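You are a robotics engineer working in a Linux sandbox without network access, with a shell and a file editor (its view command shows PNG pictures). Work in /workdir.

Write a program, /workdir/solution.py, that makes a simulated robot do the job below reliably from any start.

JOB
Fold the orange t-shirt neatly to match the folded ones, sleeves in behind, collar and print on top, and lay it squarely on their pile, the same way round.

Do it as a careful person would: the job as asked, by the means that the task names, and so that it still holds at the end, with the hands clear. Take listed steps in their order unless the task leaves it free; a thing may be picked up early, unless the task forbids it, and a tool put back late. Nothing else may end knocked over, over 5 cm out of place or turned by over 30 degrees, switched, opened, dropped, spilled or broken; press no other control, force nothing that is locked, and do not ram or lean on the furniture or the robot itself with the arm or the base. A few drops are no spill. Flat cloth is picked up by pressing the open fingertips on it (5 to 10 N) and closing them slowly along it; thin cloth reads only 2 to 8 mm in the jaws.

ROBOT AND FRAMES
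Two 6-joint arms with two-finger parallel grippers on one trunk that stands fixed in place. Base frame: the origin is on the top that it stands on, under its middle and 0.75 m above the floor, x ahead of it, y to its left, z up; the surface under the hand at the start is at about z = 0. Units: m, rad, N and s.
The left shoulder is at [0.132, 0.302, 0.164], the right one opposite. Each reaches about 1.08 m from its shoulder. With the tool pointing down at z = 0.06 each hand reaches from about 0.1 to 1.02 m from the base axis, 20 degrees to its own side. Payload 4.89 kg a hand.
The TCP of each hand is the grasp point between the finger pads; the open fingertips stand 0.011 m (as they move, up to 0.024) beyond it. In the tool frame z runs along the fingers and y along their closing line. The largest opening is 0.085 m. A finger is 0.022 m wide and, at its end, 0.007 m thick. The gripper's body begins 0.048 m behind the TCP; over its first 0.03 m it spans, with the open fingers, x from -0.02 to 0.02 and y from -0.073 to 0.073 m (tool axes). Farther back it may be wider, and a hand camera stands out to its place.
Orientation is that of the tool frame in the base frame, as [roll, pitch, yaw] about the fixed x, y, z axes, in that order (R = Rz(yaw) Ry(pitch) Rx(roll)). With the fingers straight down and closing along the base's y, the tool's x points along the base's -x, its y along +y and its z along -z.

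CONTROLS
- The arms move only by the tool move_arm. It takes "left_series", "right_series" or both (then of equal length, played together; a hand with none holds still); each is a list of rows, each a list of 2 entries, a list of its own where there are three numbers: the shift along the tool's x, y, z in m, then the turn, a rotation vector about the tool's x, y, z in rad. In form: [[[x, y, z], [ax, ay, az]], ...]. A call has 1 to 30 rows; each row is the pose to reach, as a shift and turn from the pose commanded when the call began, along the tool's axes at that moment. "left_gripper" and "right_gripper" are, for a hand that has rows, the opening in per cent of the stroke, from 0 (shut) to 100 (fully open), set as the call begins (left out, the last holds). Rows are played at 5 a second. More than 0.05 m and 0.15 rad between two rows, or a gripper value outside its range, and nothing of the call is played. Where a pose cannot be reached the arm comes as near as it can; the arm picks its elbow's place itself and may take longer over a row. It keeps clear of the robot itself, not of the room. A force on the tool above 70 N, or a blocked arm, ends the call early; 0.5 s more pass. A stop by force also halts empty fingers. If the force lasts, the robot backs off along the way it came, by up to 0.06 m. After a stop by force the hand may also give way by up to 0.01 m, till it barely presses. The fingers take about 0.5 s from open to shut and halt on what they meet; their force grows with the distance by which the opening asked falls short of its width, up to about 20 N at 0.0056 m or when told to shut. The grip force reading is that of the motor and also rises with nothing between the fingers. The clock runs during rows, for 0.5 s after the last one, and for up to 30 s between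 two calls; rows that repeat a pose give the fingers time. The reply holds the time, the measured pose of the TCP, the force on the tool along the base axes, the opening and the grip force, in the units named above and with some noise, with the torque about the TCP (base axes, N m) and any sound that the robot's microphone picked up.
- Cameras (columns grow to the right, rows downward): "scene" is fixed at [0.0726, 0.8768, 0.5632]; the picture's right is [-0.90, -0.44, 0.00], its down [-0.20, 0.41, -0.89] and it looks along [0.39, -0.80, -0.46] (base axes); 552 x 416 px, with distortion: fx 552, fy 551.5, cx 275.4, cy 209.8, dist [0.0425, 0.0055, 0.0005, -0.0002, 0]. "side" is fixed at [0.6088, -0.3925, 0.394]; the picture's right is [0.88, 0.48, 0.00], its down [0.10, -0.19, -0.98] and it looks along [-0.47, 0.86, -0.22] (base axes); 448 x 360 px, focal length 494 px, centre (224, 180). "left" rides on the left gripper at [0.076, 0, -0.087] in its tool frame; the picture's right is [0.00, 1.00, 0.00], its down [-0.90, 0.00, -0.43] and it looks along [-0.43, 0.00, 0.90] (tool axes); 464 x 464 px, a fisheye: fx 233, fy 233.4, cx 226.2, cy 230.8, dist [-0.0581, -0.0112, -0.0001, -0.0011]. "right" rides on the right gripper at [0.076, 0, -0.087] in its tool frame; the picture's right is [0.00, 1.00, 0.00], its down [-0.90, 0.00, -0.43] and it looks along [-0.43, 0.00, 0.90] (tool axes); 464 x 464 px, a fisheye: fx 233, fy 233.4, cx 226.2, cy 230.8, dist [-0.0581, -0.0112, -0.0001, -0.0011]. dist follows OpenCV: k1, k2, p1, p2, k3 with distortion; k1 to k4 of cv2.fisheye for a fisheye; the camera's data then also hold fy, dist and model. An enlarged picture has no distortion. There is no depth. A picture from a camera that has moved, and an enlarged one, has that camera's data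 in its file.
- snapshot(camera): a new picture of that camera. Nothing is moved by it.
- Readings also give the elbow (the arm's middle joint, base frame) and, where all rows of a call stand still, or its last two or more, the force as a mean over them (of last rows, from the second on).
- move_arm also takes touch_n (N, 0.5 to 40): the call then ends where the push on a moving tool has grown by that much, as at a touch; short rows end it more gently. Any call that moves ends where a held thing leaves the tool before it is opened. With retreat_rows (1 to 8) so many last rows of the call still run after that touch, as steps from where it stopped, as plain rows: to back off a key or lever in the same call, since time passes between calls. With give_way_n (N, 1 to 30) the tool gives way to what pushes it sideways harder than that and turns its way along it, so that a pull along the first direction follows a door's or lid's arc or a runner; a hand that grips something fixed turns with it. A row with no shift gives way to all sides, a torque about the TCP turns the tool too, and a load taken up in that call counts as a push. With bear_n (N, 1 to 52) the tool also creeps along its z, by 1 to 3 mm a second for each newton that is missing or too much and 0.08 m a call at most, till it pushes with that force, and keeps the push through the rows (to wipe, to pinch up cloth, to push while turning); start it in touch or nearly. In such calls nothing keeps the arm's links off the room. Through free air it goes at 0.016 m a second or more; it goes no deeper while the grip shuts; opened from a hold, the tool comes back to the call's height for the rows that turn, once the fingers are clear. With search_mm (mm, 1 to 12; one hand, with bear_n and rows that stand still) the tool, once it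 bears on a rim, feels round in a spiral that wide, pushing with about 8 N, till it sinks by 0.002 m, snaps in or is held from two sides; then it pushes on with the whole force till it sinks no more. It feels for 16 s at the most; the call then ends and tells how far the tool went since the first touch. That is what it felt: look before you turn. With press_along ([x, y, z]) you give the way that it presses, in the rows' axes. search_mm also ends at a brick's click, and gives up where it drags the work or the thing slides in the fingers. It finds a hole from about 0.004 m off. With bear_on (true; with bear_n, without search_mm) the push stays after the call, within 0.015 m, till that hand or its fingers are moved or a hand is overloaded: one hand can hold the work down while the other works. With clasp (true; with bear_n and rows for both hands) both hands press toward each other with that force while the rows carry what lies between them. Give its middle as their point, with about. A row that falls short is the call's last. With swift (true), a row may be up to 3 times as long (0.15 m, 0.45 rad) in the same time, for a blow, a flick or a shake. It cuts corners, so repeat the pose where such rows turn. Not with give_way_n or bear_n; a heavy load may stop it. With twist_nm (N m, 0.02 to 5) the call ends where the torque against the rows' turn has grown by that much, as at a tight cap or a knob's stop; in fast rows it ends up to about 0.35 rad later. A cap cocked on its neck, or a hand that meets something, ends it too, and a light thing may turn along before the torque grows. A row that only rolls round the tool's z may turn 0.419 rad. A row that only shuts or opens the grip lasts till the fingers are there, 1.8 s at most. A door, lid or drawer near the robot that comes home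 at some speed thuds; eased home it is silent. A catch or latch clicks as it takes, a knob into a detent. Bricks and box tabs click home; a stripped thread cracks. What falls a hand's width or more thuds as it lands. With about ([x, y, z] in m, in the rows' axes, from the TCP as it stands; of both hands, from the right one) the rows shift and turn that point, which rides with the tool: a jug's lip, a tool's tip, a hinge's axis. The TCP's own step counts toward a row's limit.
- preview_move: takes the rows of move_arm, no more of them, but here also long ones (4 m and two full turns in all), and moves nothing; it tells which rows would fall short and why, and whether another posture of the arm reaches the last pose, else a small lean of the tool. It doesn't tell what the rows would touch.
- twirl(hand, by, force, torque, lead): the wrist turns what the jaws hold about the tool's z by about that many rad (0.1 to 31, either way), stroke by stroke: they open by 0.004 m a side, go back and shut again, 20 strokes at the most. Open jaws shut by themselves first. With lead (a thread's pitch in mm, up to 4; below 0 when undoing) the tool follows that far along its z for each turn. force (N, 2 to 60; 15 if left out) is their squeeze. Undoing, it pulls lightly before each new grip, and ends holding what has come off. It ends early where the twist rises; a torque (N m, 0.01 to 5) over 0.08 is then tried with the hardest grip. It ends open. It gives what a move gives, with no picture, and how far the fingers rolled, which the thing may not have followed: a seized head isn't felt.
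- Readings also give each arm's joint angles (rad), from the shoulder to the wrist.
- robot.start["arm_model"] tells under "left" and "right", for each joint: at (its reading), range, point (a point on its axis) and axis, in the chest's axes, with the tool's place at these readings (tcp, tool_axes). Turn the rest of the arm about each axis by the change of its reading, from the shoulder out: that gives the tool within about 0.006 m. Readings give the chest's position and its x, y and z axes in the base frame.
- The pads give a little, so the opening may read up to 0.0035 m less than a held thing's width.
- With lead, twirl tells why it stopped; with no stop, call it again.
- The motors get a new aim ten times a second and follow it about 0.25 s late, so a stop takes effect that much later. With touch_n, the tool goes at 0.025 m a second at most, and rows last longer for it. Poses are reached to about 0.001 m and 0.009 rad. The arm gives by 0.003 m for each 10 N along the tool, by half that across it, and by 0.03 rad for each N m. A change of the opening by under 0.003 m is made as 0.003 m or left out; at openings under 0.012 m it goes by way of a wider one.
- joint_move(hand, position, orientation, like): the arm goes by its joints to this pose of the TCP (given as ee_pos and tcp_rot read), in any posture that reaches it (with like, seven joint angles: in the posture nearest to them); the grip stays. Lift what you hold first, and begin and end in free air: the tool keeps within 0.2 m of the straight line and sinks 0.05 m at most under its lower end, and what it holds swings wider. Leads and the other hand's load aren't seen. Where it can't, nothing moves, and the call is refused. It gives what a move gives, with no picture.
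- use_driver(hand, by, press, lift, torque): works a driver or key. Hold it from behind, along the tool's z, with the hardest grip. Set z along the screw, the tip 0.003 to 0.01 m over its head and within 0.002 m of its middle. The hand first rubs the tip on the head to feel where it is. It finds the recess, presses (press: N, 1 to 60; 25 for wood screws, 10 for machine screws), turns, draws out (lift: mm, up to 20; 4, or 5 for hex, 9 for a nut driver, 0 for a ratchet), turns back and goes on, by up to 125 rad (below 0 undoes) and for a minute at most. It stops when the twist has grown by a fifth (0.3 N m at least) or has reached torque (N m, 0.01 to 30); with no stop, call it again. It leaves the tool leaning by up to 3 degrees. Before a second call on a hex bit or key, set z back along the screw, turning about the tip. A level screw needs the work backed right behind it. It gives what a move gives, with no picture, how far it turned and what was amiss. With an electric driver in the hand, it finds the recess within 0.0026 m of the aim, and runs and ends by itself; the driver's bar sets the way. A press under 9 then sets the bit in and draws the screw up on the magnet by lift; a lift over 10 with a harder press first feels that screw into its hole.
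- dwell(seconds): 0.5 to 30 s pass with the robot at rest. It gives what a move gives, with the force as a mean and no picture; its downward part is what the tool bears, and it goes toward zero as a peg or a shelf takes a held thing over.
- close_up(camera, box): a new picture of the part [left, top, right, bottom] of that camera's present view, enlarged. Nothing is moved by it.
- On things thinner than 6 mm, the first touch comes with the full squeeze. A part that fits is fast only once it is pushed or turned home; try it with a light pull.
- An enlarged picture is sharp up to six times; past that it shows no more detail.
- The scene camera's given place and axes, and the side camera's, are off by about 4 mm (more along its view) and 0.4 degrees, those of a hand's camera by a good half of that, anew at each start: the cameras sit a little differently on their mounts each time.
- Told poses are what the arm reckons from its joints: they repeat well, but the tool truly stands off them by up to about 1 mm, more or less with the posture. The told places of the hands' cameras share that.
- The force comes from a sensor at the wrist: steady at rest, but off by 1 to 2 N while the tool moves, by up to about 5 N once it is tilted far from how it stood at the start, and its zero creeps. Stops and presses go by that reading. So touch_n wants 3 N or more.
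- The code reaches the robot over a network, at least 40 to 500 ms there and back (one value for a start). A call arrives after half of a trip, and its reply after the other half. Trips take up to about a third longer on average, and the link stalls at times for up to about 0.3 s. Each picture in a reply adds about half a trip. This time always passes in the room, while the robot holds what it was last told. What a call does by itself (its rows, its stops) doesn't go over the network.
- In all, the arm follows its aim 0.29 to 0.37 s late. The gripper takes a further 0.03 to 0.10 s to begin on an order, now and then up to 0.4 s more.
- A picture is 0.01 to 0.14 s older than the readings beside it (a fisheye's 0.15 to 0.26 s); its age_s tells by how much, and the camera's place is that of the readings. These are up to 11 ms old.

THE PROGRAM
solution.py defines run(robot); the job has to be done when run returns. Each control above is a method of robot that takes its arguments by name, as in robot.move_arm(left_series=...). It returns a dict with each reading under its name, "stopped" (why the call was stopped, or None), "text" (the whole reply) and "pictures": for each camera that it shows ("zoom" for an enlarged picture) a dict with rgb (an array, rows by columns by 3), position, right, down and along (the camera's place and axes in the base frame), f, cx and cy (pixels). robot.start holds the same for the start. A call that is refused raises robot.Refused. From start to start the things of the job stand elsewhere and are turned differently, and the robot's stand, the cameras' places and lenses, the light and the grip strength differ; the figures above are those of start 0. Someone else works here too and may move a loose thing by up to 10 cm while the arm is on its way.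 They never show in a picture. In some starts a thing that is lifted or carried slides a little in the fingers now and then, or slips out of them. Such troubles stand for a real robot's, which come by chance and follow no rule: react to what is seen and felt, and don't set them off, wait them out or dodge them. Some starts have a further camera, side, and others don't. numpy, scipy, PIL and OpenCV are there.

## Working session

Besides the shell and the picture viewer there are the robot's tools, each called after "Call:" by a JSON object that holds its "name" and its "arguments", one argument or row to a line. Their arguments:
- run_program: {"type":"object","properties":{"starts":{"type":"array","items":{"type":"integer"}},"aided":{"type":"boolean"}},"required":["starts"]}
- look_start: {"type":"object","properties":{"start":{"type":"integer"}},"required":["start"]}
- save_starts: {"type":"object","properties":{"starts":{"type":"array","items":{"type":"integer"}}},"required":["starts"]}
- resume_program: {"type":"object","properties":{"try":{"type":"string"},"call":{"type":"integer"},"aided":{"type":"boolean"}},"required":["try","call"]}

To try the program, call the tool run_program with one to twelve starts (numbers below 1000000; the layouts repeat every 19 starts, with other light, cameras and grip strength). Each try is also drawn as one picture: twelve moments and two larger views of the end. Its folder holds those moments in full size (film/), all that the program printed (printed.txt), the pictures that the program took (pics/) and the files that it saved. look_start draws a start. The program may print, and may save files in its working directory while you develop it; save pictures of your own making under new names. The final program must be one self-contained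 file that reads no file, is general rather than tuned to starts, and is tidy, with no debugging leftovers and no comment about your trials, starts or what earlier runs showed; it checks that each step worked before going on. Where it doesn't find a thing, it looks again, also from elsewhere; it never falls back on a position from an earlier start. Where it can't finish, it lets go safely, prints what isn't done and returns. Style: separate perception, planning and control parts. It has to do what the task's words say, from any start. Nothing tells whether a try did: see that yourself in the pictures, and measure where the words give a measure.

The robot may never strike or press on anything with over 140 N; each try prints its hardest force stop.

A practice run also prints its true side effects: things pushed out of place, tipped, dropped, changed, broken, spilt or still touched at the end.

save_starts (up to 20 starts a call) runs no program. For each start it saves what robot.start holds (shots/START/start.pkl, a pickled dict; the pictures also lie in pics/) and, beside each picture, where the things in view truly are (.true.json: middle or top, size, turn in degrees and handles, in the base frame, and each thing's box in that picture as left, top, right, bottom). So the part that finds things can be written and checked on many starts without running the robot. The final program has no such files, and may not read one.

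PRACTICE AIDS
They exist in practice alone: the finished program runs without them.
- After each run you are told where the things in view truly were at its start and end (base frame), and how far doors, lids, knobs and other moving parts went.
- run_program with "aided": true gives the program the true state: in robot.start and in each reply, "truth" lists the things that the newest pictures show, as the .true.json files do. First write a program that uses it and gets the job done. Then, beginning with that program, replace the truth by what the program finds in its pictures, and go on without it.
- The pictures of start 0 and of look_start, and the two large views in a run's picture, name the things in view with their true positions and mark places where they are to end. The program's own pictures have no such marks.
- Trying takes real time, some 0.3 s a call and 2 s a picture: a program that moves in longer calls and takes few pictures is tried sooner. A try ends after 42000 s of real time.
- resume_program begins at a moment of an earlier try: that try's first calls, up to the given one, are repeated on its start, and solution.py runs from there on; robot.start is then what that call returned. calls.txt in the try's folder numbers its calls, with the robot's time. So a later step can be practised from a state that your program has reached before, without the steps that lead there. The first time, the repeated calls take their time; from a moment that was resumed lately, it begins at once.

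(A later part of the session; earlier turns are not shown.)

```bash
cd /workdir; cat src/2_planning.py
```

```text
# ======================================================================================================
# Planning
# ======================================================================================================

LEAST_GAP, WANTED_GAP, CRAMPED = 0.006, 0.04, 8.0
ROW_SHIFT, ROW_TURN = 0.046, 0.145
PINCH_HEIGHT, TRAVEL_HEIGHT, CLEAR_HEIGHT, STANDBY_HEIGHT = 0.026, 0.115, 0.18, 0.42
LEANS = 0.1 * np.array([pair for pair in itertools.product(range(-5, 6), repeat=2) if np.hypot(*pair) < 5.2])
TRAILER, HANDOVER, TOW_HEIGHT, CROSSING_HEIGHT = 0.155, 0.33, 0.045, 0.14
EDGE_BITE, SMOOTHING_OPENING, TUCKING_OPENING = 0.011, 0.015, 0.06


@dataclass
class Room:
    """The table, the pile and a map of the distance from other things."""

    table: Table
    pile: Packet
    clutter: np.ndarray

    def free(self, points):
        """How far these places on the table are from the robot's feet and from other things."""
        post = [post_gap(np.insert(points, 2, z, axis=-1)) for z in (0.0, 0.095)]
        feet = [length(points - SHOULDER[hand][:2]) - BALL_RADII[0] for hand in HANDS]
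        return np.min(post + feet + [sample(self.clutter, points)], axis=0)

    def off_pile(self, points):
        return box_distance(self.pile.frame.to_local(points), self.pile.size)

    def pinchable(self, place, others, berth=0.0):
        """This place, or else the nearest of the others at which the fingers keep off the sill and the pile, and
        the given berth from everything else."""
        places = np.vstack([place, others])
        barred = (self.table.inside(places) < 0.016) | (self.off_pile(places) < 0.05) | (self.free(places) < berth)
        return places[np.argmin(length(places - place) + barred)]


class Grip(enum.Enum):
    PINCH = "flat cloth on the table"
    FEEL = "flat cloth at an unknown height"
    CLUTCH = "cloth that stands in a heap"
    PUSH = "cloth that is only pushed"
    SMOOTH = "cloth that is only smoothed"

    @property
    def holds(self):
        return self not in (Grip.PUSH, Grip.SMOOTH)


@dataclass
class Move:
    """What is to be done with the cloth. Each option has one track of poses for every place to be pinched, and
    costs by the reluctance more than the one before it. The openings are those for taking and for letting go."""

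    options: list
    opening: float
    release: float
    grip: Grip = Grip.PINCH
    reluctance: float = 0.5
    stretch: bool = False
    undo_on_slip: bool = False


@dataclass
class Carry:
    """A move given to the hands. Their paths run from above the cloth onto it, and end with two poses off it."""

    paths: dict
    standby: dict
    cost: float
    gap: float


def grid(along, across):
    return np.array(list(itertools.product(along, across)), float)


def around(place, margin):
    return place + grid((-margin, margin), (-margin, margin))


def search(cost, guesses, spread, rounds=7, count=150):
    """The cheapest of many candidates that are scattered ever more closely round the best ones so far."""
    random, best = np.random.default_rng(0), np.asarray(guesses, float)
    for scale in np.geomspace(1.0, 0.12, rounds):
        parents = best[random.integers(len(best), size=count)]
        candidates = np.concatenate([best, parents + scale * np.asarray(spread) * random.normal(size=parents.shape)])
        costs = cost(candidates)
        best = candidates[np.argsort(costs)[:8]]
    return best[0], costs.min()


def subdivide(knots, rows=1):
    """Poses between these knots, at most so many rows of a call apart."""
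    knots = np.asarray(knots, float)
    steps = np.diff(knots, axis=0)
    sizes = np.maximum(length(steps[..., :3]) / ROW_SHIFT, (np.abs(steps[..., 3]) + length(steps[..., 4:])) / ROW_TURN)
    counts = np.ceil(sizes.reshape(len(steps), -1).max(-1) / rows + 1e-9).astype(int)
    return np.concatenate([knots[:1]] + [np.linspace(a, b, n + 1)[1:] for a, b, n in zip(knots, knots[1:], counts)])


def shifted_up(poses, by):
    return poses + (0, 0, by, 0, 0, 0)


def lifted(pose, height):
    return np.array([*pose[:2], max(pose[2], height), *pose[3:]])


# ---------------------------------------- Room for the arms -------------------------------------------

def crowding(gap):
    return 300 * shortfall(gap, WANTED_GAP) ** 2 + 1e4 * shortfall(gap, WANTED_GAP / 2) ** 2


def arm_gap(hand, poses, table):
    """An arm's balls, and its least gap to the post, the window, its own links and its joints' limits."""
    balls, slack = arm_balls(hand, poses)
    arm = balls[..., ARM_BALLS, :]
    around = np.minimum(post_gap(arm) - BERTH_RADII[ARM_BALLS], table.window_gap(arm) - BALL_RADII[ARM_BALLS]).min(-1)
    own = ball_gap(balls[..., WRIST_BALLS, :], BERTH_RADII[WRIST_BALLS] + 0.007, balls[..., NEAR_BALLS, :], BERTH_RADII[NEAR_BALLS])
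    return balls, np.min([slack, around, own], axis=0)


def arms_apart(balls, other_balls):
    return ball_gap(balls, BERTH_RADII, other_balls, BERTH_RADII)


def both_gaps(poses, table):
    """The gaps of each arm and between them, for poses whose last axis but one runs over the hands."""
    (left, left_gap), (right, right_gap) = (arm_gap(hand, poses[..., i, :], table) for i, hand in enumerate(HANDS))
    return np.array([left_gap, right_gap, arms_apart(left, right)])


def waypoints(hand, first, last):
    """Pairs of poses between two others: on the straight line or round the shoulder, setting out early or late."""
    shares = np.array([(1 / 3, 2 / 3), (0, 0), (0, 0.5), (0.5, 1), (1, 1)])
    straight, ends = first + shares[..., None] * (last - first), np.array([first[:2], last[:2]])
    swings, reaches = (np.interp(shares, (0, 1), values) for values in (swing_to(hand, ends), length(ends - SHOULDER[hand][:2])))
    return [*straight, *np.dstack([SHOULDER[hand][:2] + reaches[..., None] * unit(swings), straight[..., 2:]])]


def plan_transit(start, goal, table):
    """Paths for both empty hands that stay above the cloth and clear of everything, or None."""
    start, goal = (np.array([poses[hand] for hand in HANDS]) for poses in (start, {**start, **goal}))
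    first = np.array([lifted(pose, TRAVEL_HEIGHT) for pose in start])

    def cost(between):
        knots = np.insert(between, [0, 2], [first, goal], axis=1)
        poses = np.concatenate([np.linspace(knots[:, i], knots[:, i + 1], 15, axis=1)[:, 1:] for i in range(3)], axis=1)
        steps = np.diff(knots, axis=1)
        way = (length(steps[..., :3]) + 0.25 * length(steps[..., 3:])).sum((1, 2))
        awkward = 100 * shortfall(between[..., 2], TRAVEL_HEIGHT) + 10 * shortfall(0.6, length(between[..., 4:]))
        return crowding(both_gaps(poses, table)).sum((0, 2)) + 0.5 * way + awkward.sum((1, 2))

    guesses = [np.stack(pair, axis=1) for pair in itertools.product(*map(waypoints, HANDS, first, goal))]
    wanted, between = min(both_gaps(np.array([start, goal]), table).min(), WANTED_GAP) - 0.012, []
    for spread in (0.0, 0.5, 1.0, 1.5):
        if spread:
            between = search(cost, guesses, spread * np.array([0.08, 0.08, 0.08, 0.3, 0.15, 0.15]), count=60)[0]
            guesses = [between, *guesses[::7]]
        rows = subdivide([start, first, *between, goal])
        if both_gaps(rows, table).min() > wanted:
            break
    paths = dict(zip(HANDS, rows.swapaxes(0, 1)))
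    for hand, path in paths.items():
        off_window = (table.window_gap(arm_balls(hand, path)[0]) - BALL_RADII)[:, ARM_BALLS].min(-1)
        if off_window.min() < min(off_window[0] - 0.005, 0.0):
            return None
    return paths


def plan_retreat(poses, table):
    """Poses near the present ones in which both arms have more room."""
    now = np.array([poses[hand] for hand in HANDS])

    def cost(shifts):
        return (crowding(both_gaps(now + shifts, table) - 0.02).sum(0) + 100 * (shifts ** 2).sum((1, 2))
                + 100 * shortfall(shifts[..., 2], 0.0).sum(1))

    return dict(zip(HANDS, now + search(cost, [0 * now], (0.02, 0.02, 0.02, 0, 0, 0), rounds=4, count=60)[0]))


def camera_of(poses):
    axes = tool_axes(poses)
    return poses[..., :3] + axes @ CAMERA_PLACE, axes


def plan_standby(hand, pose, other_poses, table, watched=None):
    """A pose for the idle hand, out of the other's way and out of its sight of the watched points, and its cost."""
    other_balls = arm_balls(OTHER[hand], other_poses)[0]

    def cost(poses):
        balls, gap = arm_gap(hand, poses, table)
        apart = arms_apart(balls[:, None], other_balls).min(-1) - 0.03
        beside = length(poses[:, None, :2] - other_poses[:, :2]).min(-1)
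        total = crowding(gap - 0.01) + crowding(apart) + 10 * shortfall(beside, 0.28) ** 2
        if watched is not None:
            total += 10 * hidden(camera_of(other_poses)[0], watched, balls, BALL_RADII + 0.01).mean(-1)
        astray = shortfall(table.inside(poses[:, :2]), -0.15) + shortfall(poses[:, 0], 0.1)
        return total + 5 * astray + 0.2 * length(poses[:, :2] - pose[:2]) + 0.05 * np.abs(poses[:, 3] - pose[3])

    guesses = [(*pose[:2], STANDBY_HEIGHT, pose[3], 0, 0)] + [
        (*(SHOULDER[hand][:2] + reach * unit(swing)), STANDBY_HEIGHT, pose[3] + follow * (swing - swing_to(hand, pose)), 0, 0)
        for swing in SIDE[hand] * np.linspace(-3.6, 1.2, 13) for reach in (0.3, 0.45) for follow in (0, 1)]
    return search(cost, guesses, (0.08, 0.08, 0, 0.6, 0, 0), rounds=4, count=60)


def plan_view(places, poses, table, tried=()):
    """The hand that sees all these places best, and poses for it and the other. Tried poses are avoided."""
    points, middle = np.insert(places, 2, 0.0, axis=-1), (places.min(0) + places.max(0)) / 2

    def cost(hand, views):
        (camera, axes), (balls, gap) = camera_of(views), arm_gap(hand, views, table)
        rays = (points - camera[:, None]) @ axes
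        off_axis = np.arccos(rays @ CAMERA_AXIS / length(rays) / length(CAMERA_AXIS))
        cut_off = shortfall(FIELD_OF_VIEW - 0.07, off_axis) + shortfall(0.5, np.arctan2(-rays[..., 0], rays[..., 2]))
        behind = hidden(camera, points, balls[:, :WRIST_BALLS.start], BALL_RADII[:WRIST_BALLS.start] + 0.008)
        behind |= hidden(camera, points, POST_BALLS[::2, :3], POST_BALLS[::2, 3] + 0.008)
        slant = length(camera[:, :2] - middle) / camera[:, 2]
        way = length(views[:, :3] - poses[hand][:3]) + 0.25 * np.abs(views[:, 3] - poses[hand][3])
        repeated = sum(shortfall(length(views[:, :2] - pose[:2]), 0.15) for pose in tried)
        return (crowding(gap - 0.01) + 8 * cut_off.max(-1) + 6 * behind.mean(-1) + 3 * slant ** 2 + 8 * repeated
                + 3 * (camera[:, 2] - 0.4) ** 2 + 10 * shortfall(views[:, 2], 0.26) + 0.15 * way
                + 0.4 * (views[:, 4:] ** 2).sum(-1))

    choices = []
    for hand in HANDS:
        yaws = swing_to(hand, middle) + np.linspace(-2.4, 2.4, 13)
        guesses = [(*(middle + CAMERA_PLACE[0] * unit(yaw)), 0.38, yaw, 0, 0) for yaw in yaws]
        view, total = search(lambda views: cost(hand, views), guesses, (0.06, 0.06, 0.05, 0.3, 0.15, 0.15), count=200)
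        standby, more = plan_standby(OTHER[hand], poses[OTHER[hand]], view[None], table, points)
        choices.append((total + more, hand, {hand: view, OTHER[hand]: standby}))
    return min(choices)[1:]


class Leaning:
    """The ways in which a hand may lean about its fingertips along a track. Where they touch, both have to."""

    def __init__(self, hand, track, table, touching=None):
        self.poses = np.repeat(track[:, None], len(LEANS), axis=1)
        leans = turned(LEANS, track[:, None, 3])
        self.poses[..., :2] += CLOSED_TIPS * leans
        self.poses[..., 4:] += leans
        self.balls, self.gaps = arm_gap(hand, self.poses, table)
        self.costs = crowding(self.gaps) + 2 * (LEANS ** 2).sum(-1) + 10 * shortfall(0.65, length(self.poses[..., 4:]))
        if touching is None:
            self.costs[0, LEANS.any(-1)] = np.inf
        else:
            self.costs[touching] += np.where(LEANS[:, 1] == 0, 3 * LEANS[:, 0] ** 2, np.inf)

    def best(self, other_balls=None):
        """The cheapest run of leans beside the other arm: its poses, balls, cost and least gap."""
        apart = np.ones_like(self.gaps) if other_balls is None else arms_apart(self.balls, other_balls[:, None])
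        costs, changes = self.costs + crowding(apart), 3 * ((LEANS[:, None] - LEANS) ** 2).sum(-1)
        totals = [costs[0]]
        for cost in costs[1:]:
            totals.append(cost + (totals[-1] + changes).min(-1))
        picks = [np.argmin(totals[-1])]
        for total in totals[-2::-1]:
            picks.insert(0, np.argmin(total + changes[picks[0]]))
        run = np.arange(len(picks)), picks
        return self.poses[run], self.balls[run], totals[-1].min(), min(self.gaps[run].min(), apart[run].min())


def lean_together(leanings):
    """A carry by one hand or by two that lean in turn to make room for each other."""
    runs = {hand: leaning.best() for hand, leaning in leanings.items()}
    if len(runs) == 2 and arms_apart(runs["left"][1], runs["right"][1]).min() < WANTED_GAP:
        for hand in HANDS * 2:
            runs[hand] = leanings[hand].best(runs[OTHER[hand]][1])
    paths, _, costs, gaps = zip(*runs.values())
    return Carry(dict(zip(runs, paths)), {}, sum(costs), min(gaps))


def with_leaving(track):
    """A track with two more poses that draw the opened fingers forward and up out of the cloth."""
    last = track[-1]
    forward = unit(heading(last - track[-2]))
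    out = last + (*(0.02 * forward), 0.04, 0, 0, 0)
    return np.vstack([track, out, lifted(out, out[2] + 0.06) * (1, 1, 1, 1, 0.5, 0.5)])


def carries_of(tracks, table, grip=Grip.PINCH):
    """Every way to share these tracks among the hands and to turn the hands on them."""
    leanings, touching = {}, 1 if grip.holds else slice(1, -2)
    for (index, track), hand in itertools.product(enumerate(tracks), HANDS):
        track = with_leaving(np.vstack([shifted_up(track[0], 0.09), track]))
        roll = np.mean(swing_to(hand, track) - track[:, 3]) / np.pi
        turns = [(0, 0, 0, np.pi * halves, 0, 0) for halves in (np.floor(roll), np.floor(roll) + 1)]
        leanings[index, hand] = [Leaning(hand, track + turn, table, touching) for turn in turns]
    return [lean_together(dict(zip(hands, choice))) for hands in itertools.permutations(HANDS, len(tracks))
            for choice in itertools.product(*(leanings[key] for key in enumerate(hands)))]


def best_carry(move, poses, table):
    """The option, the hands and their turns with which a move has the most room."""
    carries = []
    for rank, tracks in enumerate(move.options):
        for carry in carries_of(tracks, table, move.grip):
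            turning = sum(abs(path[0, 3] - poses[hand][3]) for hand, path in carry.paths.items())
            carry.cost += move.reluctance * rank + 0.03 * turning + (np.inf if carry.gap < LEAST_GAP else 0.0)
            carries.append(carry)
        if min(carry.cost for carry in carries) < move.reluctance * (rank + 1) + 1:
            break
< truncated lines 306-310 >
...at has ample room, or else the least cramped one, and its carry."""
    choices = []
    for move in moves:
        choices.append((move, best_carry(move, poses, table)))
        if choices[-1][1].cost < CRAMPED:
            break
    move, carry = min(choices, key=lambda choice: choice[1].cost)
    if carry.cost == np.inf:
        raise Trouble("the arms have no room to handle the shirt where it lies")
    for hand in set(HANDS) - set(carry.paths):
        carry.standby[hand] = plan_standby(hand, poses[hand], carry.paths[OTHER[hand]], table)[0]
    return move, carry


def narrowed(paths, apart, table):
    """These paths of both hands, drawn together wherever they are farther apart than given."""
    middle, half = (paths["left"] + paths["right"]) / 2, (paths["left"] - paths["right"]) / 2
    half[:, :2] *= np.minimum(apart / 2 / length(half[:, :2]), 1.0)[:, None]
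    return lean_together({hand: Leaning(hand, middle + SIDE[hand] * half, table) for hand in HANDS}).paths


# ---------------------------------------- What the cloth is to do -------------------------------------

def plan_lane(room):
    """Where the shirt is to be spread: a frame at its hem, pointing to its collar and on toward the pile."""
    pile = room.pile.frame
    entry = pile.to_base((0.25, 0.0))

    def cost(lanes):
        def at(along, across):
            return lanes[:, None, :2] + turned(grid(along, across), lanes[:, None, 2])

        swept = np.hstack([at(np.linspace(0.0, 0.37, 7), np.linspace(-0.21, 0.21, 7)), at((0.44,), np.linspace(-0.14, 0.14, 5))])
        spans = np.hstack([length(at((0.0, 0.2, 0.42), (0.0,)) - SHOULDER[hand][:2]) for hand in HANDS])
        margins = (room.table.inside(at((0.0, 0.4), (-HEM_HALF, HEM_HALF))),
                   room.table.inside(at((0.27, 0.38), (-SLEEVE_END, SLEEVE_END)), sill=0.06),
                   room.free(swept) + 0.01, room.off_pile(swept), spans - 0.2, 0.84 - spans)
        least = np.array([margin.min(-1) for margin in margins])
        cramped = (400 * shortfall(least, 0.05) ** 2 + 5000 * shortfall(least, 0.015) ** 2).sum(0)
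        onward = heading(entry - at((0.215,), (0.0,))[:, 0])
        bends = wrap(onward - lanes[:, 2]) ** 2 + wrap(pile.angle + np.pi - onward) ** 2
        return cramped + 0.4 * bends - 2.5 * np.minimum(np.abs(np.cos(lanes[:, 2])), 0.6)

    def folding_cost(lane):
        cloth = lane.to_base(grid((0.012, SLEEVE_MIDDLE), np.linspace(-0.2, 0.2, 81)))
        moves = [plan_half_fold(grid((0.42,), (SHOULDER_PINCH, -SHOULDER_PINCH)), lane)] + [
            plan_side_fold([(0.012, side * HEM_HALF), (SLEEVE_MIDDLE, side * SLEEVE_END)], cloth, lane, side, room) for side in (1, -1)]
        return sum(min(carry.cost for tracks in move.options[:2] for carry in carries_of(tracks, room.table)) for move in moves)

    places = grid(np.arange(0.1, 0.75, 0.03), np.arange(-0.5, 0.5, 0.03))
    found = [search(cost, np.insert(places, 2, angle, axis=1), (0.02, 0.02, 0.03)) for angle in np.radians(np.arange(-180, 180, 10))]
    lanes = [(total, Frame(lane[:2], lane[2])) for lane, total in sorted(found, key=lambda pair: pair[1])[:8]]
    return min(lanes, key=lambda pair: pair[0] + 0.6 * folding_cost(pair[1]))[1]


def plan_draw_out(heap, lane, room):
    """Lift the heap by its middle and drag it along the lane, with the side of its cuff to the right."""
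    middle, cuff = find_cuff(heap)
    middle, turn = room.pinchable(middle, heap.inner), wrap(lane.angle - cuff + 0.84)
    way = [lane.pose(along, 0.0, z, QUARTER) for along, z in ((0.11, 0.36), (0.1, 0.29), (0.38, 0.06))]
    yaws = lane.angle + QUARTER - np.array([turn, turn - np.copysign(2 * np.pi, turn)])
    return Move([[subdivide([(*middle, 0.09, yaw, 0, 0), (*middle, 0.22, yaw, 0, 0), *way], rows=2)] for yaw in yaws], STROKE, 0.07, Grip.CLUTCH)


def pair_tracks(left, right, lane, way, yaw):
    """Tracks for two pinches that are lifted and then carried abreast in the lane. Each knot of the way has
    the place of their middle, along and across, their height and their distance from it."""
    start, half = Frame((left + right) / 2, heading(right - left) + QUARTER), length(right - left) / 2
    angle = start.angle + wrap(lane.angle - start.angle)
    knots = [(*start.to_base((along, 0.0)), z, start.angle, half, 0) for along, z in ((0.0, PINCH_HEIGHT), (0.03, 0.11))]
    knots += [(*lane.to_base((along, across)), z, angle, apart, 0) for along, across, z, apart in way]
    x, y, z, angle, half, zero = subdivide(knots, rows=2).T
    return [np.stack([x - side * half * np.sin(angle), y + side * half * np.cos(angle), z, angle + yaw, zero, zero], -1)
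            for side in (1, -1)]


def plan_corner_lift(cloth, side, lane, room):
    """Lift the cloth by the two corners on the side that points this way, stretch it, and drag it along the lane
    so that its other face is up."""
    corners = [cloth.farthest(side + turn) for turn in (-QUARTER / 2, QUARTER / 2)]
    left, right = (room.pinchable(corner + 0.018 * unit(heading(cloth.centre - corner)), cloth.inner) for corner in corners)
    way = ((0.12, 0.48, length(right - left) / 2 + 0.015), (0.12, 0.48, 0.21), (0.0, 0.46, 0.21), (0.02, 0.41, 0.21),
           (0.22, 0.2, 0.19), (0.36, 0.06, 0.15))
    ways = [[(along, skew * (0.26 - along), z, half) for along, z, half in way] for skew in (0.0, 0.25, -0.25)]
    return Move([pair_tracks(left, right, lane, way, QUARTER) for way in ways], 0.05, 0.04, stretch=True)


def plan_hem_lift(cloth, hem, lane, room):
    """Lift the shirt by the ends of its hem till it hangs free, and lay it down along the lane."""
    frame, half = Frame(hem.mean(0), heading(hem[1] - hem[0]) + QUARTER), length(hem[1] - hem[0]) / 2
    left, right = (room.pinchable(frame.to_base((0.008, side * (half - 0.018))), cloth.inner) for side in (1, -1))
    way = [(0.3, 0.42, 0.018), (0.37, 0.57, 0.018), *[(0.43, 0.56, 0.018)] * 4, (0.42, 0.44, 0.018), (0.048, 0.06, 0.018),
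           (0.008, 0.032, 0.028)]
    way = [(along, 0.0, z, min(HEM_HALF, half + 0.04) - inset) for along, z, inset in way]
    return Move([pair_tracks(left, right, lane, way, 0.0)], 0.04, 0.03)


def plan_spreading(cloth, frame, lane, room):
    """Moves that may bring the shirt nearer to lying flat and face down in the lane, the most promising first.
    The frame is given where it lies nearly flat."""
    if cloth.span < HEAP_SPAN:
        return [plan_draw_out(cloth, lane, room)]
    hem, moves = find_hem(cloth) if frame is None else hem_corners(cloth, frame), []
    if hem is not None and np.cos(heading(hem[1] - hem[0]) + QUARTER - lane.angle) > -0.35:
        moves = [plan_hem_lift(cloth, hem, lane, room)]
        if frame is not None and is_face_up(cloth, frame):
            crosswise = {side: Frame(lane.to_base((0.21, 0.19 * side)), lane.angle - side * QUARTER) for side in (1, -1)}
            moves = [plan_corner_lift(cloth, frame.angle + side * QUARTER, way, room) for side, way in crosswise.items()]
    moves += [plan_corner_lift(cloth, lane.angle + np.pi + turn, lane, room) for turn in (0.0, 0.7, -0.7)]
    return moves + [plan_draw_out(cloth, lane, room)]


def turn_choices(turns, count):
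    """The ways to turn so many hands by these angles, the slightest first."""
    return sorted(itertools.product(turns, repeat=count), key=length)


def fold_track(first, last, yaw, rise, landing, rows):
    """An arc from one place to another on which the wrist comes to lead the fingers."""
    turn = np.linspace(0, np.pi, rows + 1)[:, None]
    share = (1 - np.cos(turn)) / 2
    z = PINCH_HEIGHT + share * (landing - PINCH_HEIGHT) + rise * np.sin(turn)
    return np.hstack([first + share * (last - first), z, yaw + 0 * z, 0.47 * turn / np.pi * unit(heading(last - first))])


def plan_side_fold(edges, cloth, frame, side, room, berth=0.0):
    """Fold one side over its fold line by these places on its edge, given in the shirt's frame, or by other points
    of the cloth. The hem's corner always goes in by a whole flap. Fingers that are turned to close across the flap
    gather it up, so they take it less far."""
    def track(first, turn):
        along, across = frame.to_local(first)
        flap = max(side * across - FOLD_LINE, HEM_HALF - EDGE_BITE - FOLD_LINE if along < 0.05 else 0.01)
        last = frame.to_base((along, side * (FOLD_LINE - flap + min(0.05 * np.sin(turn) ** 2, flap))))
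        return fold_track(first, last, frame.angle + turn, 0.8 * max(flap, 0.02), 0.036, 10)

    pinches = [room.pinchable(frame.to_base(np.subtract(edge, (0.0, EDGE_BITE * side))), cloth, berth) for edge in edges]
    choices = turn_choices((0.0, -0.4, 0.4, QUARTER), len(edges))
    return Move([[track(pinch, turn) for pinch, turn in zip(pinches, turns)] for turns in choices], 0.035, 0.03)


def plan_half_fold(shoulders, frame):
    """Bring the shoulders, given in the shirt's frame, over onto the hem. The outer fingertips are tipped down to
    the table, and the hands may be turned toward the corners."""
    def track(along, across, turn):
        side = np.sign(across)
        first, last = frame.to_base([(along - 0.012, across), (BODY_LENGTH + 0.002 - along, across + 0.006 * side)])
        poses = fold_track(first, last, frame.angle + QUARTER + side * turn, 0.09, 0.048, 18)
        poses[:, 4:] += np.outer(np.linspace(0.12, 0.0, len(poses)), unit(frame.angle + side * turn))
        return poses

    choices = turn_choices((0.0, 0.4, -0.35, 0.8), 2)
    options = [[track(*shoulder, turn) for shoulder, turn in zip(shoulders, turns)] for turns in choices]
    return Move(options, 0.04, 0.06, reluctance=0.25, undo_on_slip=True)


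def tow_course(packet, room):
    """Places and headings for a hand that draws the packet by its fold onto the pile. The packet follows like a
    trailer, and lags where it is swung round within a short way. The course is given by its length and by how far
    the hand steers off the packet's heading."""
    pile = room.pile
    start = packet.frame.to_base((0.008 - packet.size[0] / 2, 0.0))
    goal = pile.frame.to_base((0.025 - pile.size[0] / 2, 0.0))
    direct, first = length(goal - start), packet.frame.angle + np.pi
    last = first + wrap(pile.frame.angle - packet.frame.angle) * np.interp(direct, (HANDOVER, 0.4), (1.08, 1.0))
    shares, body = np.linspace(0, 1, 41), grid((0.0, -0.1, -0.2), (-0.09, 0.09))

    def course(numbers):
        step = numbers[0] / (len(shares) - 1)
        steering = np.interp(shares[1:], np.linspace(0, 1, len(numbers) - 1), numbers[1:]) * np.minimum(numbers[0] * shares[1:] / 0.04, 1)
        angles = first + np.cumsum([0, *np.sin(steering)]) * step / TRAILER
        return np.cumsum([start, *step * unit((angles[1:] + angles[:-1]) / 2 + steering)], axis=0), angles, steering

    def faults(numbers):
        places, angles, steering = course(numbers)
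        outline, remaining = places[:, None] + turned(body, angles[:, None]), numbers[0] * (1 - shares)
        lined_up = np.interp(remaining, (0.0, 0.1, 0.22, 0.36), (1.0, 0.6, 0.3, 0.0))
        margins = (room.free(outline) - 0.015, room.table.inside(outline) - 0.01, room.free(places)[:, None] - 0.1,
                   (room.off_pile(outline) - 0.02) * np.interp(remaining, (0.28, 0.4), (0.0, 1.0))[:, None])
        return np.concatenate([200 * (places[-1] - goal), [12 * (angles[-1] - last), numbers[0]],
                               np.sqrt(numbers[0]) * np.concatenate([0.2 * steering, 5 * lined_up * (angles - last)]),
                               0.6 * np.diff(steering), *(20 * shortfall(margin, 0.0).ravel() for margin in margins)])

    limits = [direct] + [-1.35] * 12, [direct + 0.6] + [1.35] * 12
    guesses = [[direct + detour, *(np.linspace(swerve, -swerve, 12) + np.clip((last - first) * TRAILER / (direct + detour), -0.6, 0.6))]
               for detour, swerve in ((0.05, 0.0), (0.25, 0.6), (0.25, -0.6))]
    best = min((optimize.least_squares(faults, guess, bounds=limits, max_nfev=50) for guess in guesses), key=lambda fit: fit.cost)
    places, angles, _ = course(best.x)
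    return places + np.outer(shares, goal - places[-1]), angles


def plan_tow(packet, room):
    """Slide the packet along the table, and lift its front well over the pile's edge. Where that is cramped for
    one hand, stop short of the pile for the other to take over."""
    places, angles = tow_course(packet, room)
    way = np.concatenate([[0], np.cumsum(length(np.diff(places, axis=0)))])
    front = places[:, None] + turned(grid((0.0, -0.07), (-0.09, 0.0, 0.09)), angles[:, None])
    nearness = np.minimum.accumulate(room.off_pile(front).min(-1))
    heights = np.minimum(np.interp(nearness, (0.015, 0.09), (CROSSING_HEIGHT, TOW_HEIGHT)),
                         np.interp(way[-1] - way, (0.0, 0.04, 0.15), (0.085, 0.105, CROSSING_HEIGHT)))
    at_pile, options = room.off_pile(places[0]) < 0.045, []
    for end in [way[-1]] + [way[-1] - HANDOVER] * int(way[-1] > HANDOVER + 0.15):
        steps = np.linspace(0, end, round(end / 0.025) + 2)
        x, y, z, yaw = (np.interp(steps, way, values) for values in (*places.T, heights, angles + QUARTER))
        z = np.minimum(z if end == way[-1] else TOW_HEIGHT, PINCH_HEIGHT + at_pile * PILE_TOP + 1.5 * steps)
        options.append([np.stack([x, y, z, yaw, 0 * z, 0 * z], axis=-1)])
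    return Move(options, 0.05, 0.05, Grip.FEEL if at_pile else Grip.PINCH, reluctance=3.5)


def towed(packet, tow, place):
    """Where the packet should lie after the towing hand has let go of it at this place."""
    course = tow.options[0][0]
    angle = course[np.argmin(length(course[:, :2] - place)), 3] + QUARTER
    return Packet(Frame(place + (packet.size[0] / 2 - 0.02) * unit(angle), angle), packet.size)


def plan_smoothing(pile):
    """Smooth the packet on the pile from its middle line outward, at places from its fold toward its collar. The
    track has a pose above each place and one on it."""
    z = PILE_TOP + 0.013 + fingertip_reach(SMOOTHING_OPENING, 0.0)
    track = np.array([pile.frame.pose(along, 0.0, z + above)
                      for along in (-0.07, -0.02, 0.02, 0.06) for above in (0.05, 0.0)])
    return Move([[track[:2 * count]] for count in (4, 3, 2)], SMOOTHING_OPENING, STROKE, Grip.SMOOTH, reluctance=3.0)


def plan_tuck(place, side, pile):
    """Push cloth that hangs over this side of the pile back onto it, with the open fingers side by side."""
    frame = Frame(pile.frame.origin, pile.frame.angle + side * QUARTER)
    (out, across), (edge, half) = frame.to_local(place), np.roll(pile.size / 2, side)
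    inmost = edge - 0.012 + 1.5 * COLLAR_TIPS * (side == 0)
    z = PILE_TOP + 0.004 + fingertip_reach(TUCKING_OPENING, 0.0)
    options = [[np.array([frame.pose(along, np.clip(across, inset - half, half - inset), z)
                          for along in (*np.linspace(out + 0.03, inmost, 6), inmost, inmost + 0.015)])]
               for inset in (0.04, 0.06, 0.08)]
    return Move(options, TUCKING_OPENING, TUCKING_OPENING, Grip.PUSH, reluctance=3.0)
```

```bash
cd /workdir; cat src/3_control.py
```

```text
# ======================================================================================================
# Control
# ======================================================================================================

EMPTY, WELL_FILLED, PINCH_FORCE, TAUT_FORCE = 0.0005, 0.0013, 6.0, 3.0
LOOKING_OPENING = 0.05
SLIPPED, TOUCHED = "left the tool", "as much as was asked"


def part(paths, rows):
    return {hand: path[rows] for hand, path in paths.items()}


def raised(poses, by):
    return {hand: shifted_up(pose, by) for hand, pose in poses.items()}


class Arms:
    """Both arms and their grippers, moved through poses in the base frame."""

    def __init__(self, robot):
        self.robot, self.reading = robot, robot.start
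        self.poses = {hand: self.measured(hand) for hand in HANDS}
        self.let_go_at = None

    def measured(self, hand):
        axes = Rotation.from_euler("xyz", self.reading[f"{hand}_tcp_rot"]).as_matrix()
        lean = np.arccos(np.clip(-axes[2, 2], -1, 1)) * unit(heading(-axes[:, 2]))
        upright = FINGERS_DOWN @ tool_axes(np.array([0, 0, 0, 0, *lean])).T @ axes
        joints = self.reading[f"{hand}_joint angles"]
        roughly = SIDE[hand] * (joints[6] - joints[0])
        return np.array([*self.reading[f"{hand}_ee_pos"], roughly + wrap(heading(-upright[:, 0]) - roughly), *lean])

    def opening(self, hand):
        return self.reading[f"{hand}_opening"]

    def push(self, hand):
        return self.reading[f"{hand}_force"][2]

    def view(self, hand, level):
        picture = self.robot.snapshot(camera=hand)["pictures"][hand]
        return View(picture, [arm_balls(arm, self.poses[arm], self.opening(arm))[0] for arm in HANDS], level)

    def play(self, paths, opening, manner):
        """One call through as many of these rows as it takes. Returns how many were played."""
        series = {}
        for hand, rows in paths.items():
            axes = tool_axes(self.poses[hand])
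            turns = Rotation.from_matrix(axes.T @ tool_axes(rows)).as_rotvec()
            series[hand] = np.stack([(rows[:, :3] - self.poses[hand][:3]) @ axes, turns], axis=1)
        jumps = np.max([length(np.diff(rows[:, 1], axis=0)) for rows in series.values()], axis=0) > 0.149
        count = min(1 + np.argmax([*jumps, True]), 30)
        call = {f"{hand}_series": rows[:count].tolist() for hand, rows in series.items()}
        if opening is not None:
            call |= {f"{hand}_gripper": 100 * opening / STROKE for hand in paths}
        self.reading = self.robot.move_arm(**call, **manner)
        measured = {hand: self.measured(hand) for hand in paths}
        if self.reading["stopped"]:
            count = 1 + np.argmin(sum(length(paths[hand][:count] - measured[hand]) for hand in paths))
        for hand, rows in paths.items():
            pose, error = rows[count - 1].copy(), measured[hand] - rows[count - 1]
            if self.reading["stopped"] or "bear_n" in manner or length(error[:3]) > 0.004:
                pose[:3] = measured[hand][:3]
            if length(error[3:]) > 0.02:
                pose[3:] = measured[hand][3:]
            self.poses[hand] = pose
        if self.reading["stopped"] and not any(reason in self.reading["stopped"] for reason in (SLIPPED, TOUCHED)):
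            raise Trouble("a hand was stopped on its way")
        return count

    def follow(self, paths, opening=None, **manner):
        """Moves the hands through their knots. Returns None, or what is left of the paths after a stop."""
        hands, knots = list(paths), np.stack([np.atleast_2d(path) for path in paths.values()], axis=1)
        while len(knots):
            knots = subdivide([[self.poses[hand] for hand in hands], *knots])[1:]
            count = self.play(dict(zip(hands, knots.swapaxes(0, 1))), opening, manner)
            if self.reading["stopped"]:
                return dict(zip(hands, knots[min(count, len(knots) - 1):].swapaxes(0, 1)))
            knots, opening = knots[count:], None
        return None

    def hold(self, hands, opening=None, rows=1, **manner):
        self.follow({hand: [self.poses[hand]] * rows for hand in hands}, opening, **manner)

    def travel(self, goal, table, opening):
        """Takes the empty hands to these poses and lets them come to rest. Returns whether they got there."""
        for attempt in range(3):
            if attempt:
                self.follow(plan_retreat(self.poses, table))
            paths = plan_transit(self.poses, goal, table) or {hand: [pose] for hand, pose in self.poses.items()}
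            self.follow({hand: [*path[1:], path[-1]] for hand, path in paths.items()}, opening)
            if all(length(self.poses[hand][:3] - pose[:3]) < 0.02 for hand, pose in goal.items()):
                return True
        return False

    def pinch(self, poses, opening, force, by_feel):
        """Presses the open fingertips on flat cloth and closes them along it."""
        unloaded = {hand: self.push(hand) for hand in poses}
        heights = {hand: fingertip_reach(opening, length(pose[4:])) + 0.002 for hand, pose in poses.items()}
        self.follow({hand: [(*pose[:2], heights[hand] + above, *pose[3:]) for above in (0.012, 0.0)]
                     for hand, pose in poses.items()}, opening, **({"touch_n": force - 2} if by_feel else {}))
        light = [hand for hand in poses if self.push(hand) - unloaded[hand] < force / 2]
        if by_feel:
            self.hold(poses, rows=7, bear_n=force)
            self.hold(poses, 0.0, rows=4, bear_n=force)
            return
        if light:
            self.hold(light, bear_n=force)
        self.follow(raised({hand: self.poses[hand] for hand in poses}, 0.002), 0.0)

    def holding(self, hands):
        return [hand for hand in hands if EMPTY < self.opening(hand) < 0.03]

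    def grasp(self, poses, opening, grip):
        """Takes the cloth at these poses, a heap as it stands and flat cloth by pinching."""
        empty = poses
        for attempt, enough in enumerate((WELL_FILLED, WELL_FILLED, EMPTY)):
            if attempt:
                self.follow(raised(empty, 0.02), opening)
            if grip is Grip.CLUTCH and attempt < 2:
                self.follow(raised(empty, -0.035 * attempt))
                self.hold(empty, 0.0)
            else:
                self.pinch(empty, min(opening, 0.05), PINCH_FORCE + 2 * attempt, grip is Grip.FEEL)
            empty = {hand: pose for hand, pose in poses.items() if self.opening(hand) < enough}
            if not empty:
                return
        self.hold(poses, opening)
        self.follow(raised(poses, 0.09))
        raise Missed("the fingers came up empty")

    def convey(self, paths, all_hands=False):
        """Carries the cloth along these paths for as long as one hand has it, or all hands where that is asked.
        Returns whether every hand has kept it."""
        rest, kept = self.follow(paths), True
        while rest is not None:
            if all_hands or not self.holding(paths):
                return False
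            rest, kept = self.follow(rest), False
        return kept and len(self.holding(paths)) == len(paths)

    def stretch(self, paths, table):
        """Lifts the cloth and draws the hands apart till it is taut. Returns the rest of the paths for that width."""
        apart = length((paths["left"] - paths["right"])[:, :2])
        top, widest = np.argmax(paths["left"][:, 2]), np.argmax(apart > apart.max() - 1e-6)
        if self.convey(part(paths, slice(top + 1))) and widest > top:
            self.follow(part(paths, slice(top + 1, widest + 1)), touch_n=TAUT_FORCE)
        taut = length((self.poses["left"] - self.poses["right"])[:2])
        return narrowed(part(paths, slice(max(top, widest), None)), max(taut - 0.02, 0.16), table)

    def smooth(self, hand, path, narrow, wide):
        """Sets the fingers lightly on the cloth at every other pose, spreads them along it, and pats it there."""
        sinking = fingertip_reach(narrow, 0.0) - fingertip_reach(wide, 0.0)
        for above, spot in zip(path[1:-2:2], path[2:-2:2]):
            self.follow({hand: [above, *(shifted_up(spot, by) for by in (0.03, 0.012, 0.0, 0.0))]}, narrow)
            self.follow({hand: [*(shifted_up(spot, by) for by in (0.0, 0.0, 0.0, -sinking, -sinking)), above]}, wide)
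        self.follow({hand: path[-1]})

    def touch(self, move, carry):
        """Smooths or pushes the cloth without taking hold of it."""
        for hand, path in carry.paths.items():
            if move.grip is Grip.SMOOTH:
                self.smooth(hand, path, move.opening, move.release)
            else:
                self.follow({hand: path[1:]})

    def carry(self, move, carry, table):
        """Takes the cloth, carries it and lets it go. Returns whether it stayed in the fingers."""
        self.grasp(part(carry.paths, 1), move.opening, move.grip)
        paths = part(carry.paths, slice(2, None))
        if move.stretch:
            paths = self.stretch(paths, table)
        kept = self.convey(part(paths, slice(-2)), move.undo_on_slip)
        if move.undo_on_slip and not kept and self.holding(paths):
            hand, path = next(iter(carry.paths.items()))
            reached = np.argmin(length(path[1:-2, :3] - self.poses[hand][:3])) + 1
            paths = {hand: with_leaving(np.vstack([self.poses[hand], path[max(reached - 1, 1):0:-1] + (0, 0, 0.004, 0, 0, 0)]))
                     for hand, path in carry.paths.items()}
            self.convey(part(paths, slice(-2)))
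        if self.holding(paths):
            self.release(part(paths, slice(-2, None)), move.release)
        else:
            self.release({hand: lifted(self.poses[hand], CLEAR_HEIGHT) for hand in paths}, move.release)
        return kept

    def release(self, way_out, opening):
        self.let_go_at = np.mean([self.poses[hand][:2] for hand in way_out], axis=0)
        self.hold(way_out, opening)
        self.follow(way_out)

    def let_go(self):
        """Lowers whatever the hands hold onto the table, opens them and lifts them clear."""
        holding = self.holding(HANDS)
        if holding:
            with contextlib.suppress(Trouble):
                self.follow({hand: self.poses[hand] * (1, 1, 0, 1, 1, 1) + (0, 0, 0.07, 0, 0, 0) for hand in holding})
        with contextlib.suppress(Trouble):
            self.release({hand: lifted(pose, CLEAR_HEIGHT) for hand, pose in self.poses.items()}, LOOKING_OPENING)


# ======================================================================================================
# The job
# ======================================================================================================

LOOKOUTS = {"left": [(0.36, 0.36, 0.42, 0, 0, 0)], "right": [(0.3, 0.04, 0.42, 0, 0, 0)]}
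LOOKOUT_BEHIND = {"right": [(0.22, -0.12, 0.45, 0, 0.09, 0), (0.1, -0.16, 0.46, 0, 0.26, 0)]}
BERTHS = (0.0, 0.02, 0.04, 0.06)
NEAT, SQUARE_ENOUGH, TUCKABLE = 0.017, 0.028, 0.055


class Job:
    """The steps of the job. Each looks first, and the next look checks what it did."""

    def __init__(self, robot):
        self.arms = Arms(robot)
        self.table = self.room = self.lane = self.shirt = None
        self.just_shifted = False

    def look(self, places, level, tried=()):
        hand, poses = plan_view(places, self.arms.poses, self.table, tried)
        self.arms.travel(poses, self.table, LOOKING_OPENING)
        return self.arms.view(hand, level), poses[hand]

    def find(self, places, level, without=None):
        """The cloth nearest to these places. Where it is missing or partly hidden, it looks from elsewhere."""
        found, tried = [], []
        for _ in range(3):
            view, pose = self.look(places, level, tried)
            middle, tried = places.mean(0), tried + [pose]
            cloths = [cloth for cloth in find_cloths(view, self.table, without) if length(cloth.centre - middle) < 0.35]
            if not cloths:
                places = middle + 1.4 * (places - middle)
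                continue
            found.append(min(cloths, key=lambda cloth: length(cloth.centre - middle)))
            if found[-1].unseen < 0.02:
                break
            places = found[-1].surroundings(0.05)
        if not found:
            raise Trouble("the cloth is nowhere to be seen")
        return min(found, key=lambda cloth: cloth.unseen)

    def find_shirt(self, places, level=FLAT_LEVEL):
        self.shirt = self.find(places, level, self.room.pile)
        return self.shirt

    def find_pile(self):
        """Measures the pile anew, in case it has been shifted."""
        pile = self.room.pile
        for margin in (0.03, 0.1):
            seen = fit_packet(self.find(pile.corners(margin), PILE_LEVEL), pile.frame.angle)
            if seen is not None and length(seen.frame.origin - pile.frame.origin) < 0.15:
                self.room.pile = seen
                return

    def overview(self):
        views = []
        for lookouts in (LOOKOUTS, LOOKOUT_BEHIND):
            self.arms.follow({hand: knots + knots[-1:] for hand, knots in lookouts.items()}, STROKE)
            views += [self.arms.view(hand, 0.0) for hand in lookouts]
        return views

    def survey(self):
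        """Finds the table, the pile, the shirt and what else lies about, and picks the lane."""
        views = self.overview()
        self.table = find_table(views)
        glimpses = sorted((cloth for view in views for cloth in find_cloths(view, self.table)), key=lambda cloth: cloth.unseen)
        elsewhere = [place for place in 0.4 * unit(np.arange(8) * np.pi / 4) if self.table.inside(place) > 0]
        spots = [cloth.surroundings(0.02) for cloth in glimpses] + [around(place, 0.2) for place in elsewhere]
        pile, known = None, []
        for spot in spots:
            if (pile is None or self.shirt is None) and all(length(spot.mean(0) - cloth.centre) > 0.12 for cloth in known):
                with contextlib.suppress(Trouble):
                    known.append(self.find(spot, PILE_LEVEL))
                    packet = fit_packet(known[-1])
                    pile, self.shirt = pile or packet, self.shirt or (None if packet else known[-1])
        if pile is None or self.shirt is None:
            raise Trouble("the pile was not found" if pile is None else "the shirt was not found")
        self.room = Room(self.table, pile, distance_from(find_clutter(views, self.table, glimpses)))
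        self.lane = plan_lane(self.room)

    def approach(self, moves):
        """Takes the hands above the first of these moves for which there is room. Returns it and its carry."""
        move, carry = plan_carry(moves, self.arms.poses, self.table)
        if not self.arms.travel(part(carry.paths, 0) | carry.standby, self.table, move.opening):
            raise Missed("a hand could not get to its place")
        return move, carry

    def perform(self, *moves):
        """Makes one of these moves, unless a last look shows that the shirt has been shifted. Returns whether the
        cloth stayed in the fingers, and where they let go."""
        move, carry = self.approach(moves)
        hand, path = next(iter(carry.paths.items()))
        self.just_shifted = not self.just_shifted and has_moved(
            self.shirt, self.arms.view(hand, self.shirt.view.level), self.table, path[1, :2])
        if self.just_shifted:
            raise Missed("the shirt was shifted")
        return self.arms.carry(move, carry, self.table), self.arms.let_go_at

    def spread(self):
        """Works the shirt till it lies flat and face down in the lane. Returns its frame."""
        whole_lane = self.lane.to_base(grid((-0.02, 0.15, 0.32), (-0.23, 0.23)).tolist() + [(0.46, -0.15), (0.46, 0.15)])
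        face_up, misses = False, 0
        for _ in range(8):
            frame, misfit = find_lie(self.shirt, self.lane)
            just_turned, face_up = face_up, misfit < NEARLY_FLAT and is_face_up(self.shirt, frame)
            if misfit < FLAT and lie_apart(frame, self.lane) < 0.08 and not (face_up or just_turned):
                return frame
            moves = plan_spreading(self.shirt, frame if misfit < NEARLY_FLAT else None, self.lane, self.room)
            try:
                kept, place = self.perform(*moves[max(misses - 1, 0) % len(moves):])
                self.find_shirt(whole_lane if kept else around(place, 0.22))
                misses = 0
            except Missed:
                self.find_shirt(self.shirt.surroundings(0.08), self.shirt.view.level)
                misses += 1
        raise Trouble("the shirt could not be spread flat")

    def fold_sides(self, frame, folded):
        """Folds both sides and their sleeves onto the back, and whatever sticks out after that. Both folds go by
        the same middle line unless the shirt has shifted between them. Returns the shirt's frame."""
        misfit = 0.0
        for side in (1, -1, 1):
            for _ in range(3):
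                edges = (overhangs if side in folded else side_edges)(self.shirt, frame, side)
                if not edges:
                    break
                with contextlib.suppress(Missed):
                    self.perform(*(plan_side_fold(edges, self.shirt.inner, frame, side, self.room, berth) for berth in BERTHS))
                    folded = {*folded, side}
                seen, misfit = fit_shirt(self.find_shirt(self.shirt.surroundings(0.02)), frame, folded)
                if misfit < 0.03 and (len(folded) != 1 or lie_apart(seen, frame) > 0.025):
                    frame = seen
        if misfit > 0.03 or len(folded) < 2:
            raise Trouble("the sides could not be folded in")
        return frame

    def fold(self, frame):
        """Folds the sides in and then the upper half over the lower one. Returns the packet."""
        folded = set()
        for _ in range(3):
            frame, folded = self.fold_sides(frame, folded), {1, -1}
            places = self.shirt.surroundings(0.03)
            with contextlib.suppress(Missed):
                if self.perform(plan_half_fold(shoulder_edges(self.shirt, frame), frame))[0]:
                    places = frame.to_base(grid((-0.04, 0.26), (-0.12, 0.12)))
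            packet = fit_packet(self.find_shirt(places, PACKET_LEVEL), frame.angle + np.pi)
            if packet is not None:
                return packet
            frame, misfit = fit_shirt(self.shirt, frame, folded)
            if misfit > 0.04:
                break
        raise Trouble("the shirt could not be folded in half")

    def spread_and_fold(self):
        """Begins anew from the spreading where a fold has gone wrong."""
        for _ in range(2):
            with contextlib.suppress(Trouble):
                return self.fold(self.spread())
            self.arms.let_go()
            self.find_shirt(self.shirt.surroundings(0.05))
        return self.fold(self.spread())

    def find_stack(self, packet):
        """Looks at the pile together with the packet that lies on it."""
        self.shirt = self.find(np.vstack([self.room.pile.corners(0.04), packet.corners(0.04)]), STACKED_LEVEL)
        return self.shirt

    def stack(self, packet):
        """Draws the packet onto the pile, in as many stages as it takes."""
        self.find_pile()
        for _ in range(5):
            tow = plan_tow(packet, self.room)
            with contextlib.suppress(Missed):
                packet = towed(packet, tow, self.perform(tow)[1])
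            if self.room.off_pile(packet.frame.origin) > 0.09:
                packet = fit_packet(self.find_shirt(packet.corners(0.07), PACKET_LEVEL), packet.frame.angle)
            else:
                packet = by_its_collar(self.find_stack(packet), packet, self.room.pile)
            if packet is None:
                raise Trouble("the folded shirt came apart on its way to the pile")
            if length(packet.frame.origin - self.room.pile.frame.origin) < 0.035:
                return
        raise Trouble("the folded shirt could not be brought onto the pile")

    def square_up(self):
        """Smooths the packet and tucks in what hangs over the pile, as far as there is room for that."""
        pile = self.room.pile
        with contextlib.suppress(Trouble):
            self.arms.touch(*self.approach([plan_smoothing(pile)]))
        overhang, place, side = worst_overhang(self.find_stack(pile), pile)
        with contextlib.suppress(Trouble):
            for _ in range(3):
                if NEAT < overhang < TUCKABLE:
                    self.arms.touch(*self.approach([plan_tuck(place, side, pile)]))
                    overhang, place, side = worst_overhang(self.find_stack(pile), pile)
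        if overhang > SQUARE_ENOUGH:
            raise Trouble("the shirt does not lie squarely on the pile")


def run(robot):
    job = Job(robot)
    try:
        job.survey()
        job.stack(job.spread_and_fold())
        job.square_up()
    except (Trouble, robot.Refused) as trouble:
        job.arms.let_go()
        print(f"Not done: {trouble}.")
```

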